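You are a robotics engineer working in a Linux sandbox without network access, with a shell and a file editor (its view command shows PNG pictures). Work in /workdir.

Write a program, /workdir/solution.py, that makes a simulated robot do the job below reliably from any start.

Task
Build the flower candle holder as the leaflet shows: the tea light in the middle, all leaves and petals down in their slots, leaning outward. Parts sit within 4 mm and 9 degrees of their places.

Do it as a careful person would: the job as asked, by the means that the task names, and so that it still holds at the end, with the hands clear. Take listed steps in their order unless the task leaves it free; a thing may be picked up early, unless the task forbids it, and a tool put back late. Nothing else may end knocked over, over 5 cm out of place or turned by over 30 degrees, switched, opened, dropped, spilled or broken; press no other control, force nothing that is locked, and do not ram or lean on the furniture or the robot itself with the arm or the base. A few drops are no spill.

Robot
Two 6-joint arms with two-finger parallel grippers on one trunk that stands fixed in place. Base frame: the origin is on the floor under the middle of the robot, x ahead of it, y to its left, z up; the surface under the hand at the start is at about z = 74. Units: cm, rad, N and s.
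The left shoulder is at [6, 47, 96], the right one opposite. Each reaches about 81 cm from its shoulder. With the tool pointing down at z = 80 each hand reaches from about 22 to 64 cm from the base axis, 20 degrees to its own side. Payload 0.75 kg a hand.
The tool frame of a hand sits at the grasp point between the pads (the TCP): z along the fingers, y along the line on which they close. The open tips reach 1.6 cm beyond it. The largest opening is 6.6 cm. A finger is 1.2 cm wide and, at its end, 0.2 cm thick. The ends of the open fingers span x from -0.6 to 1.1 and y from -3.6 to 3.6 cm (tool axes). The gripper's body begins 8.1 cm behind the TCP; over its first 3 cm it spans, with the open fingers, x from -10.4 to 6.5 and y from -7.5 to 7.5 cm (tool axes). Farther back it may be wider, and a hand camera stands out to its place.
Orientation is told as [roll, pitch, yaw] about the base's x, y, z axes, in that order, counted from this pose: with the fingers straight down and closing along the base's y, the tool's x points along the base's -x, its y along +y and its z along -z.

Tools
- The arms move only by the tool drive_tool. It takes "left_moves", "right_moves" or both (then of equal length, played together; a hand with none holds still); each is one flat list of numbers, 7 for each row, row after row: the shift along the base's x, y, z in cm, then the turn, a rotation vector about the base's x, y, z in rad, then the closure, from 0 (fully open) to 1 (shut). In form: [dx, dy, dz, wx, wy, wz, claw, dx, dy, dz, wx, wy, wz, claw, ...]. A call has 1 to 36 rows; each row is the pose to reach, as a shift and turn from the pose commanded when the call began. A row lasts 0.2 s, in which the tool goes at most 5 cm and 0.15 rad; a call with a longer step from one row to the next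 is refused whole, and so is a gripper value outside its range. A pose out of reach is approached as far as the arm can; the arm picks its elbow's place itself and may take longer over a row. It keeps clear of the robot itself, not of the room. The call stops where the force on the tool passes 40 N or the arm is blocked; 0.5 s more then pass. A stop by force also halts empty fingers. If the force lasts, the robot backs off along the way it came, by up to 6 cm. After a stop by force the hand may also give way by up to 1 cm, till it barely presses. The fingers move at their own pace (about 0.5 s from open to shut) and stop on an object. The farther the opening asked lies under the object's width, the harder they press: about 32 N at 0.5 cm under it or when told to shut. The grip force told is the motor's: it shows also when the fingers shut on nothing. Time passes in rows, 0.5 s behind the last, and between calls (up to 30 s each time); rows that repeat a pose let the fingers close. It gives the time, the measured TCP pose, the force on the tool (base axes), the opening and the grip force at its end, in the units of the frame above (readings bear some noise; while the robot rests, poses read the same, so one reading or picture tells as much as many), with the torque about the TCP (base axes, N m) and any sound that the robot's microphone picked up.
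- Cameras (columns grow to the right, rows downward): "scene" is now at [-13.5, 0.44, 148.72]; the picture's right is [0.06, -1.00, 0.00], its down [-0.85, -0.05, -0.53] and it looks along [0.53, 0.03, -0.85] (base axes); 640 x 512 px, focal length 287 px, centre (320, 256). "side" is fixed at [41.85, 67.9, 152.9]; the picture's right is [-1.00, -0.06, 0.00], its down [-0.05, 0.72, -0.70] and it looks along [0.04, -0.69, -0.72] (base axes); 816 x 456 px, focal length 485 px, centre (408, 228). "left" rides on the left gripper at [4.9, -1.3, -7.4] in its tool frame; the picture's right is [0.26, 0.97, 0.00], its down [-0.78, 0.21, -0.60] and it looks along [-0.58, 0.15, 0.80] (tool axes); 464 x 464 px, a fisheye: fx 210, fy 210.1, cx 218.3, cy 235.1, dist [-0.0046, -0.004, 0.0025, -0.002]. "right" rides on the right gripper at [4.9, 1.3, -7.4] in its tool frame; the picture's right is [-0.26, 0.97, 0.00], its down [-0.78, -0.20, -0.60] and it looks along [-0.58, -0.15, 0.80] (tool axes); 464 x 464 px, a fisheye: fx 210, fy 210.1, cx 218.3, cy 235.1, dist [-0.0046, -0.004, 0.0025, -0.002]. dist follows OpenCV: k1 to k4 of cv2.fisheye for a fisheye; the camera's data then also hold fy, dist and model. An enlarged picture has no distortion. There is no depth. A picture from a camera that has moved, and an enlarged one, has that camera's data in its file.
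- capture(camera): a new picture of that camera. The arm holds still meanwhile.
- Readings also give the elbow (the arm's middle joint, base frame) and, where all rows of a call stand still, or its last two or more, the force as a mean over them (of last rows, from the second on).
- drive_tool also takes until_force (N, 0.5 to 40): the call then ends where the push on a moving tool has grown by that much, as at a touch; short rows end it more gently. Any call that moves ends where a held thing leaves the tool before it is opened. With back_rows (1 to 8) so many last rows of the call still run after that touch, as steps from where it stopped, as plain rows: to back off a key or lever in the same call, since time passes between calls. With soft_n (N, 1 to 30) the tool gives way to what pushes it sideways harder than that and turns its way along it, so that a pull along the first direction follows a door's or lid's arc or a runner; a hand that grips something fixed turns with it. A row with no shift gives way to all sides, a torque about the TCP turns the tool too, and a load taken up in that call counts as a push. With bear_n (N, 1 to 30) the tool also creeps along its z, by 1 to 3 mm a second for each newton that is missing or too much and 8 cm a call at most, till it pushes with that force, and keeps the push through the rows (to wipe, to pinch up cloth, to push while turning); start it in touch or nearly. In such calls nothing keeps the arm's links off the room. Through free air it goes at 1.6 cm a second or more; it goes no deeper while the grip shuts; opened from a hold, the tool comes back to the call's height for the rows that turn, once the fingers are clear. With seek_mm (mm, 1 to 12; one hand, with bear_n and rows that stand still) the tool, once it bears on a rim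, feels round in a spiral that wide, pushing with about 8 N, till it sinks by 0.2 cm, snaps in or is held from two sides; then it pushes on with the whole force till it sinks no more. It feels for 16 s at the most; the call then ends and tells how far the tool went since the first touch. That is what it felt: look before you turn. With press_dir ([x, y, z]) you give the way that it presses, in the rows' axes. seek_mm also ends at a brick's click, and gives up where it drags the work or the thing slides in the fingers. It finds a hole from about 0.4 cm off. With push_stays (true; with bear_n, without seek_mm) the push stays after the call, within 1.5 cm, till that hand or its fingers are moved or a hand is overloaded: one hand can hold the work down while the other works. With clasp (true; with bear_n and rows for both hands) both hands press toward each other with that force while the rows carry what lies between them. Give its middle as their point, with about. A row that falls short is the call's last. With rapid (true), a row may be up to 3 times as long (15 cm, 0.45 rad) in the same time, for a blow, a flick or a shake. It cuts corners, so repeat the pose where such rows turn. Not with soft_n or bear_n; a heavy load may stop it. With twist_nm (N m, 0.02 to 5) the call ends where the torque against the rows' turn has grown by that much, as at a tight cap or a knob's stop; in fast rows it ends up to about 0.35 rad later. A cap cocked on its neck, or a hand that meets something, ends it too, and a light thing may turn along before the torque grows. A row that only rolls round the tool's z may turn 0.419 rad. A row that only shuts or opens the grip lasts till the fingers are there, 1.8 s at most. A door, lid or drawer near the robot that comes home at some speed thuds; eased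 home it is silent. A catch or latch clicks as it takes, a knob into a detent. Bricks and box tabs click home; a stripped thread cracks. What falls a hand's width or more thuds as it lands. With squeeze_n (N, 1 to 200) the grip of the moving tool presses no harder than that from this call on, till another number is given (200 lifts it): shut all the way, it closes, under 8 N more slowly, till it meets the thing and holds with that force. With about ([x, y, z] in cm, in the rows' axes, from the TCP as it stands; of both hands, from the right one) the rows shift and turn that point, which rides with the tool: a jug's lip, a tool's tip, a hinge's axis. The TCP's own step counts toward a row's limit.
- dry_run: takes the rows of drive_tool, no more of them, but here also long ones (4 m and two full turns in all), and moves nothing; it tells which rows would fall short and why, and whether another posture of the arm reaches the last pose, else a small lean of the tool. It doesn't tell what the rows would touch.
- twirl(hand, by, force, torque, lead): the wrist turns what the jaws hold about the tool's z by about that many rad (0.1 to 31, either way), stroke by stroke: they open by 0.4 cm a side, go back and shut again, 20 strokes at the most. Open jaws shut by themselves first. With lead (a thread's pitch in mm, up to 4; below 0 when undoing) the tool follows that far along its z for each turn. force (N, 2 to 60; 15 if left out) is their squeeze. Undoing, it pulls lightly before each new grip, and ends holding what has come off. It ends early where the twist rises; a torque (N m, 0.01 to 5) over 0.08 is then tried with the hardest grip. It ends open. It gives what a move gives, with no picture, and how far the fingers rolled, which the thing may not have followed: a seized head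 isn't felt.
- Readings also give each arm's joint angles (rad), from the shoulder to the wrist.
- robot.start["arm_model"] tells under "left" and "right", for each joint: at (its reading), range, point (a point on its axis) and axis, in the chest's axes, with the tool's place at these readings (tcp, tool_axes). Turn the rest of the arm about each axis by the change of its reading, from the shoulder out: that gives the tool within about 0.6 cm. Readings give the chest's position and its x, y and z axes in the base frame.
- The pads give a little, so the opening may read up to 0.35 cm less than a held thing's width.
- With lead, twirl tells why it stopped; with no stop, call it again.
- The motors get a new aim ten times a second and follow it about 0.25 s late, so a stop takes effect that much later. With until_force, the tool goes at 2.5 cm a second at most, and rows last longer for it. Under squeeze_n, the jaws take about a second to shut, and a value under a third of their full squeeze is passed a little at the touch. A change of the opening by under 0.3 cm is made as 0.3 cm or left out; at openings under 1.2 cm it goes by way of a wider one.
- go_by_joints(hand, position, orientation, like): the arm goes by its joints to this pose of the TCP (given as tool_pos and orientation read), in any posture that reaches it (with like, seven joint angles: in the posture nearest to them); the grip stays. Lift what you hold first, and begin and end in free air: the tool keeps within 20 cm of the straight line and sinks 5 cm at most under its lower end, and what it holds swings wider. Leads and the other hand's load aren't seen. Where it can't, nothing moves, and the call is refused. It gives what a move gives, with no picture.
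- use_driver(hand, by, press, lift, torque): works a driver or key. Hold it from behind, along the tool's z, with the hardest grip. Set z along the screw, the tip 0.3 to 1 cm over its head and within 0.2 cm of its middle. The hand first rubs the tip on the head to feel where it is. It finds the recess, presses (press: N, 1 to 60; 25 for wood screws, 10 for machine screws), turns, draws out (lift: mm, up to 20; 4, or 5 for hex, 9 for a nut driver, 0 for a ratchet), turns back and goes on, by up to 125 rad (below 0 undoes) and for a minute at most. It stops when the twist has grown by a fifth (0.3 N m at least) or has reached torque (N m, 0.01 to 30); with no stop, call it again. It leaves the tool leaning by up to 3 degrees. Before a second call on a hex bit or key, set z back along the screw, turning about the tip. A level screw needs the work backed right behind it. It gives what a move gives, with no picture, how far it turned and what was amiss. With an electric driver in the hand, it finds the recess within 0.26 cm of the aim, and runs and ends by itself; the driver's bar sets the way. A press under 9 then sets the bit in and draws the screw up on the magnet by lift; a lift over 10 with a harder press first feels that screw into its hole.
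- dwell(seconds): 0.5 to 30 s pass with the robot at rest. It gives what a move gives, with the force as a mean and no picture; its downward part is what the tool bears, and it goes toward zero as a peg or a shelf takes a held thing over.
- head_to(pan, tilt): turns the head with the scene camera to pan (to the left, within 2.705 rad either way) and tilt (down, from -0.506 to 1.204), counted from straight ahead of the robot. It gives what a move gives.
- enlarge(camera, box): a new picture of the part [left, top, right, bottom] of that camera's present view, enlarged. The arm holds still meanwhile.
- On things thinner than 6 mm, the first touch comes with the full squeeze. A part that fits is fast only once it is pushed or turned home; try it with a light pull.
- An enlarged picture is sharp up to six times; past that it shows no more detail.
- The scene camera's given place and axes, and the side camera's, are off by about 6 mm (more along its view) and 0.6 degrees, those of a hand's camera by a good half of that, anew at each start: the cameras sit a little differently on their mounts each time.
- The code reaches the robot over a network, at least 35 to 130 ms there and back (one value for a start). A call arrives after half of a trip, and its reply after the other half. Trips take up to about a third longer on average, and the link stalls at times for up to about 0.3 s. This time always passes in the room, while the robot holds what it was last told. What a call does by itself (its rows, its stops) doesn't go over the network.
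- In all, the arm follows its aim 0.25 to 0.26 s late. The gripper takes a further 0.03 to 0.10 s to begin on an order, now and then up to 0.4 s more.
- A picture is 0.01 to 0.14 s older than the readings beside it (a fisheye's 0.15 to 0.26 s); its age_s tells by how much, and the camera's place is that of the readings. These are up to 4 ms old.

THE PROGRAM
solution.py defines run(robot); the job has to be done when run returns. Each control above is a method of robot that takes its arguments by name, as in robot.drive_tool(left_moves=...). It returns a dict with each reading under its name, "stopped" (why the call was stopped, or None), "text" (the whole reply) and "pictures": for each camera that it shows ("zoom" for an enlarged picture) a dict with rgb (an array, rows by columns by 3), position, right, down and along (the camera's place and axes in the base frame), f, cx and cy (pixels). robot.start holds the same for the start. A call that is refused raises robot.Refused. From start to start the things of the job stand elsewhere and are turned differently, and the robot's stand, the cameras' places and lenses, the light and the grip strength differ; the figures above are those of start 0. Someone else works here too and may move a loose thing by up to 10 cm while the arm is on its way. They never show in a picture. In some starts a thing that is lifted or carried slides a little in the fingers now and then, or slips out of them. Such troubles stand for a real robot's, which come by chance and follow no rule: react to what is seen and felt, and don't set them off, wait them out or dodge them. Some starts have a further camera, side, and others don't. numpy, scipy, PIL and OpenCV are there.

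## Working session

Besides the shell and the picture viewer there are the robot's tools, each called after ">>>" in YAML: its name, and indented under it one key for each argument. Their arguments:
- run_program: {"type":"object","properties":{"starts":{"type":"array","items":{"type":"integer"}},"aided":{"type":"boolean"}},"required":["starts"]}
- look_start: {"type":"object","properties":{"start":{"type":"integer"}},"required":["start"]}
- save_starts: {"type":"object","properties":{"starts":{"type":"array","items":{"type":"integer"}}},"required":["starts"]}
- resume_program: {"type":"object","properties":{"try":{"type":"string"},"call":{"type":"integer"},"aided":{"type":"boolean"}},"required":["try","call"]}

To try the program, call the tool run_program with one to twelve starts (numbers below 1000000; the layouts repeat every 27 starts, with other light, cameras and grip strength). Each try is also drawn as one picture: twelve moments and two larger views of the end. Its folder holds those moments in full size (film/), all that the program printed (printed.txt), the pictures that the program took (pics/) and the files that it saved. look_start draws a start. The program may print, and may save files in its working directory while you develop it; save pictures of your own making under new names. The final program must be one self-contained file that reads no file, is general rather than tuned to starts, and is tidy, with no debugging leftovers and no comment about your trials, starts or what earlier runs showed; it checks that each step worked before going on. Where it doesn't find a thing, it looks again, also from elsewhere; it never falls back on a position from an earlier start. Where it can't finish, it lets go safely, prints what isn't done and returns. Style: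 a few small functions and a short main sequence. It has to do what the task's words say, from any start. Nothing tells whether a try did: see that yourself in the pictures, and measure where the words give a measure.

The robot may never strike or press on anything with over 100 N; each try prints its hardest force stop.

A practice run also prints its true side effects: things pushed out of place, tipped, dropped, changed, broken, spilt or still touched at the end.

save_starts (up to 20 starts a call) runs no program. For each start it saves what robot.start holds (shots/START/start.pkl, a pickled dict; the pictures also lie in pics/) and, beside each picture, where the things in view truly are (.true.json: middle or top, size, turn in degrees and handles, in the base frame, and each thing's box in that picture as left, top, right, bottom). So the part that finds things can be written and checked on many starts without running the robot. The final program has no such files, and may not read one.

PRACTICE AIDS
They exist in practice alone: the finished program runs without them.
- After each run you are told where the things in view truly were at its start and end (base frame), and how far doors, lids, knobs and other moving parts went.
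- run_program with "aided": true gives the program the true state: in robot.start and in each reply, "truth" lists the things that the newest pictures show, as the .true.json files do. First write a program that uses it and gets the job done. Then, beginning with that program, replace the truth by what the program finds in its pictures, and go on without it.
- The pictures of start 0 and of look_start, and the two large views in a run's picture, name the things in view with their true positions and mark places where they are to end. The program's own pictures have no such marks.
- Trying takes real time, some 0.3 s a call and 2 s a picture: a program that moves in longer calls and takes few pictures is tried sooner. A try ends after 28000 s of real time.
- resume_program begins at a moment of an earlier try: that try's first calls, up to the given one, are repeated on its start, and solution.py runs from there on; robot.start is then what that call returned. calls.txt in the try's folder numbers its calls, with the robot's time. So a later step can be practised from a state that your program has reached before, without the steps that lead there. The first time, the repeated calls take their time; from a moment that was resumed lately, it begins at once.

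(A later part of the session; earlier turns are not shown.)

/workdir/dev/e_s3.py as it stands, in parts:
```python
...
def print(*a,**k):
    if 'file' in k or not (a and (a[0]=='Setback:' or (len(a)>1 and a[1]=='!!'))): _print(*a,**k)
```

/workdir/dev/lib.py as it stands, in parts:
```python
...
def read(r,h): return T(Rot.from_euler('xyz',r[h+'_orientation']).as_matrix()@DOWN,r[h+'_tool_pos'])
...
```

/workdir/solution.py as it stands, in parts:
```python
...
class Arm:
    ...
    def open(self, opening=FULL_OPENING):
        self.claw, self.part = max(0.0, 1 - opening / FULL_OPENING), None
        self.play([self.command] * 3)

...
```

View /tmp/m5.png

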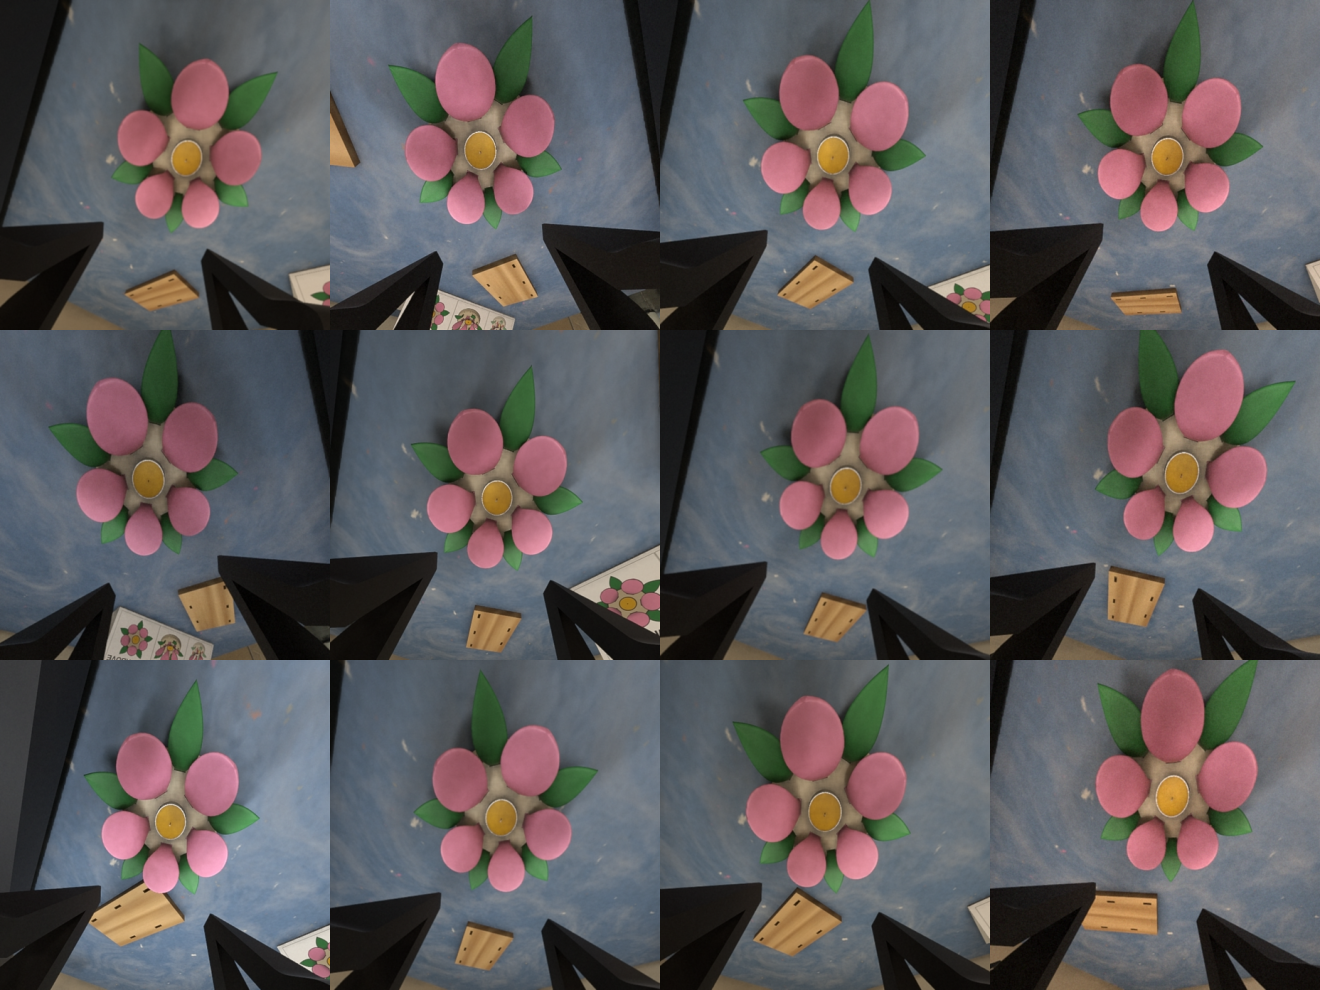

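```bash
cd /workdir; cmp solution.py /tmp/clean_057.py && echo same; wc -l solution.py; python3 -c "import ast;ast.parse(open('solution.py').read());print('parses')"; grep -nE "open\(|imwrite|np\.save|np\.load|pickle|truth|\.save\(" solution.py; echo "--- comments on trials:"; grep -niE "start [0-9]|trial|earlier run|debug|TODO" solution.py; echo "--- imports"; grep -nE "^(import|from) " solution.py; tail -60 solution.py
```

```text
same
1527 solution.py
parses
522:    def open(self, opening=FULL_OPENING):
534:            self.open()
541:        self.open(width + 1.2)
557:        self.open()
949:        arm.open(grip.width + GRIP_PLAY)
993:        arm.open()
1152:    arm.open()
1237:    arm.open(arm.opening + 1.5)
1291:    arm.open()
1298:    arm.open(1.0)
1355:                arm.open()
1473:        arm.open()
1501:                    arm.open()
--- comments on trials:
--- imports
5:import itertools
6:from collections import namedtuple
8:import cv2
9:import numpy as np
10:from scipy.interpolate import CubicSpline
11:from scipy.optimize import linear_sum_assignment
12:from scipy.spatial import KDTree
13:from scipy.spatial.transform import Rotation
    def inspect(self):
        """Looks at the finished flower from above; a seat counts as empty again if the background shows there."""
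        for arm in self.arms:
            arm.park()
        arm, flower = self.arms[self.setbacks % 2], self.flower  # after a setback the other hand has a look
        arm.open()
        arm.travel(aim(flower.pose[:3, 3], bearing(arm, flower.pose[:3, 3]), 15) @ pose((-5, 0, -18)))
        view = arm.look()
        flower.find(view, 6)
        for part in KIT:
            flower.filled[part.name] = {k for k, slot in enumerate(part.slots)
                                        if bare(view, part, flower.pose @ slot @ SLOUCH) < 0.35}
        self.done = not any(flower.empty(part) for part in KIT)

    def step(self):
        """Adds the next thing in the leaflet's order or, when all are in, checks the whole."""
        part = next((part for part in KIT if self.flower.empty(part)), None)
        if part is None:
            return self.inspect()
        self.look_around(part)
        for _ in range(2):
            if reach_to(self.arms, self.flower.pose[:3, 3]) > LONGEST_REACH:
                self.bring_base_near()
                self.look_around(part)
        if not self.holder:
            self.take_next(part)
        self.put_in()

    def attempt(self, action):
        """Runs a step, first opening any fingers that have lost their thing."""
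        try:
            for arm in self.arms:
                if arm.part and arm.opening < arm.gripped - 0.5:
                    arm.open()
            action()
        except (Trouble, self.robot.Refused) as trouble:
            self.setbacks += 1
            print('Setback:', trouble)

    def prepare(self):
        self.robot.head_to(pan=0, tilt=0.9)
        for arm in self.arms:
            arm.calibrate()
            arm.park()

    def let_go(self):
        if self.holder:
            lay_down(self.holder, self.obstacles())


def run(robot):
    job = Job(robot)
    job.attempt(job.prepare)
    while not job.done and job.setbacks < MOST_SETBACKS:
        job.attempt(job.step)
    job.attempt(job.let_go)
    for arm in job.arms:
        job.attempt(arm.park)
    if not job.done:
        print('Not finished. Empty seats:', {part.name: len(job.flower.empty(part)) for part in KIT})
```

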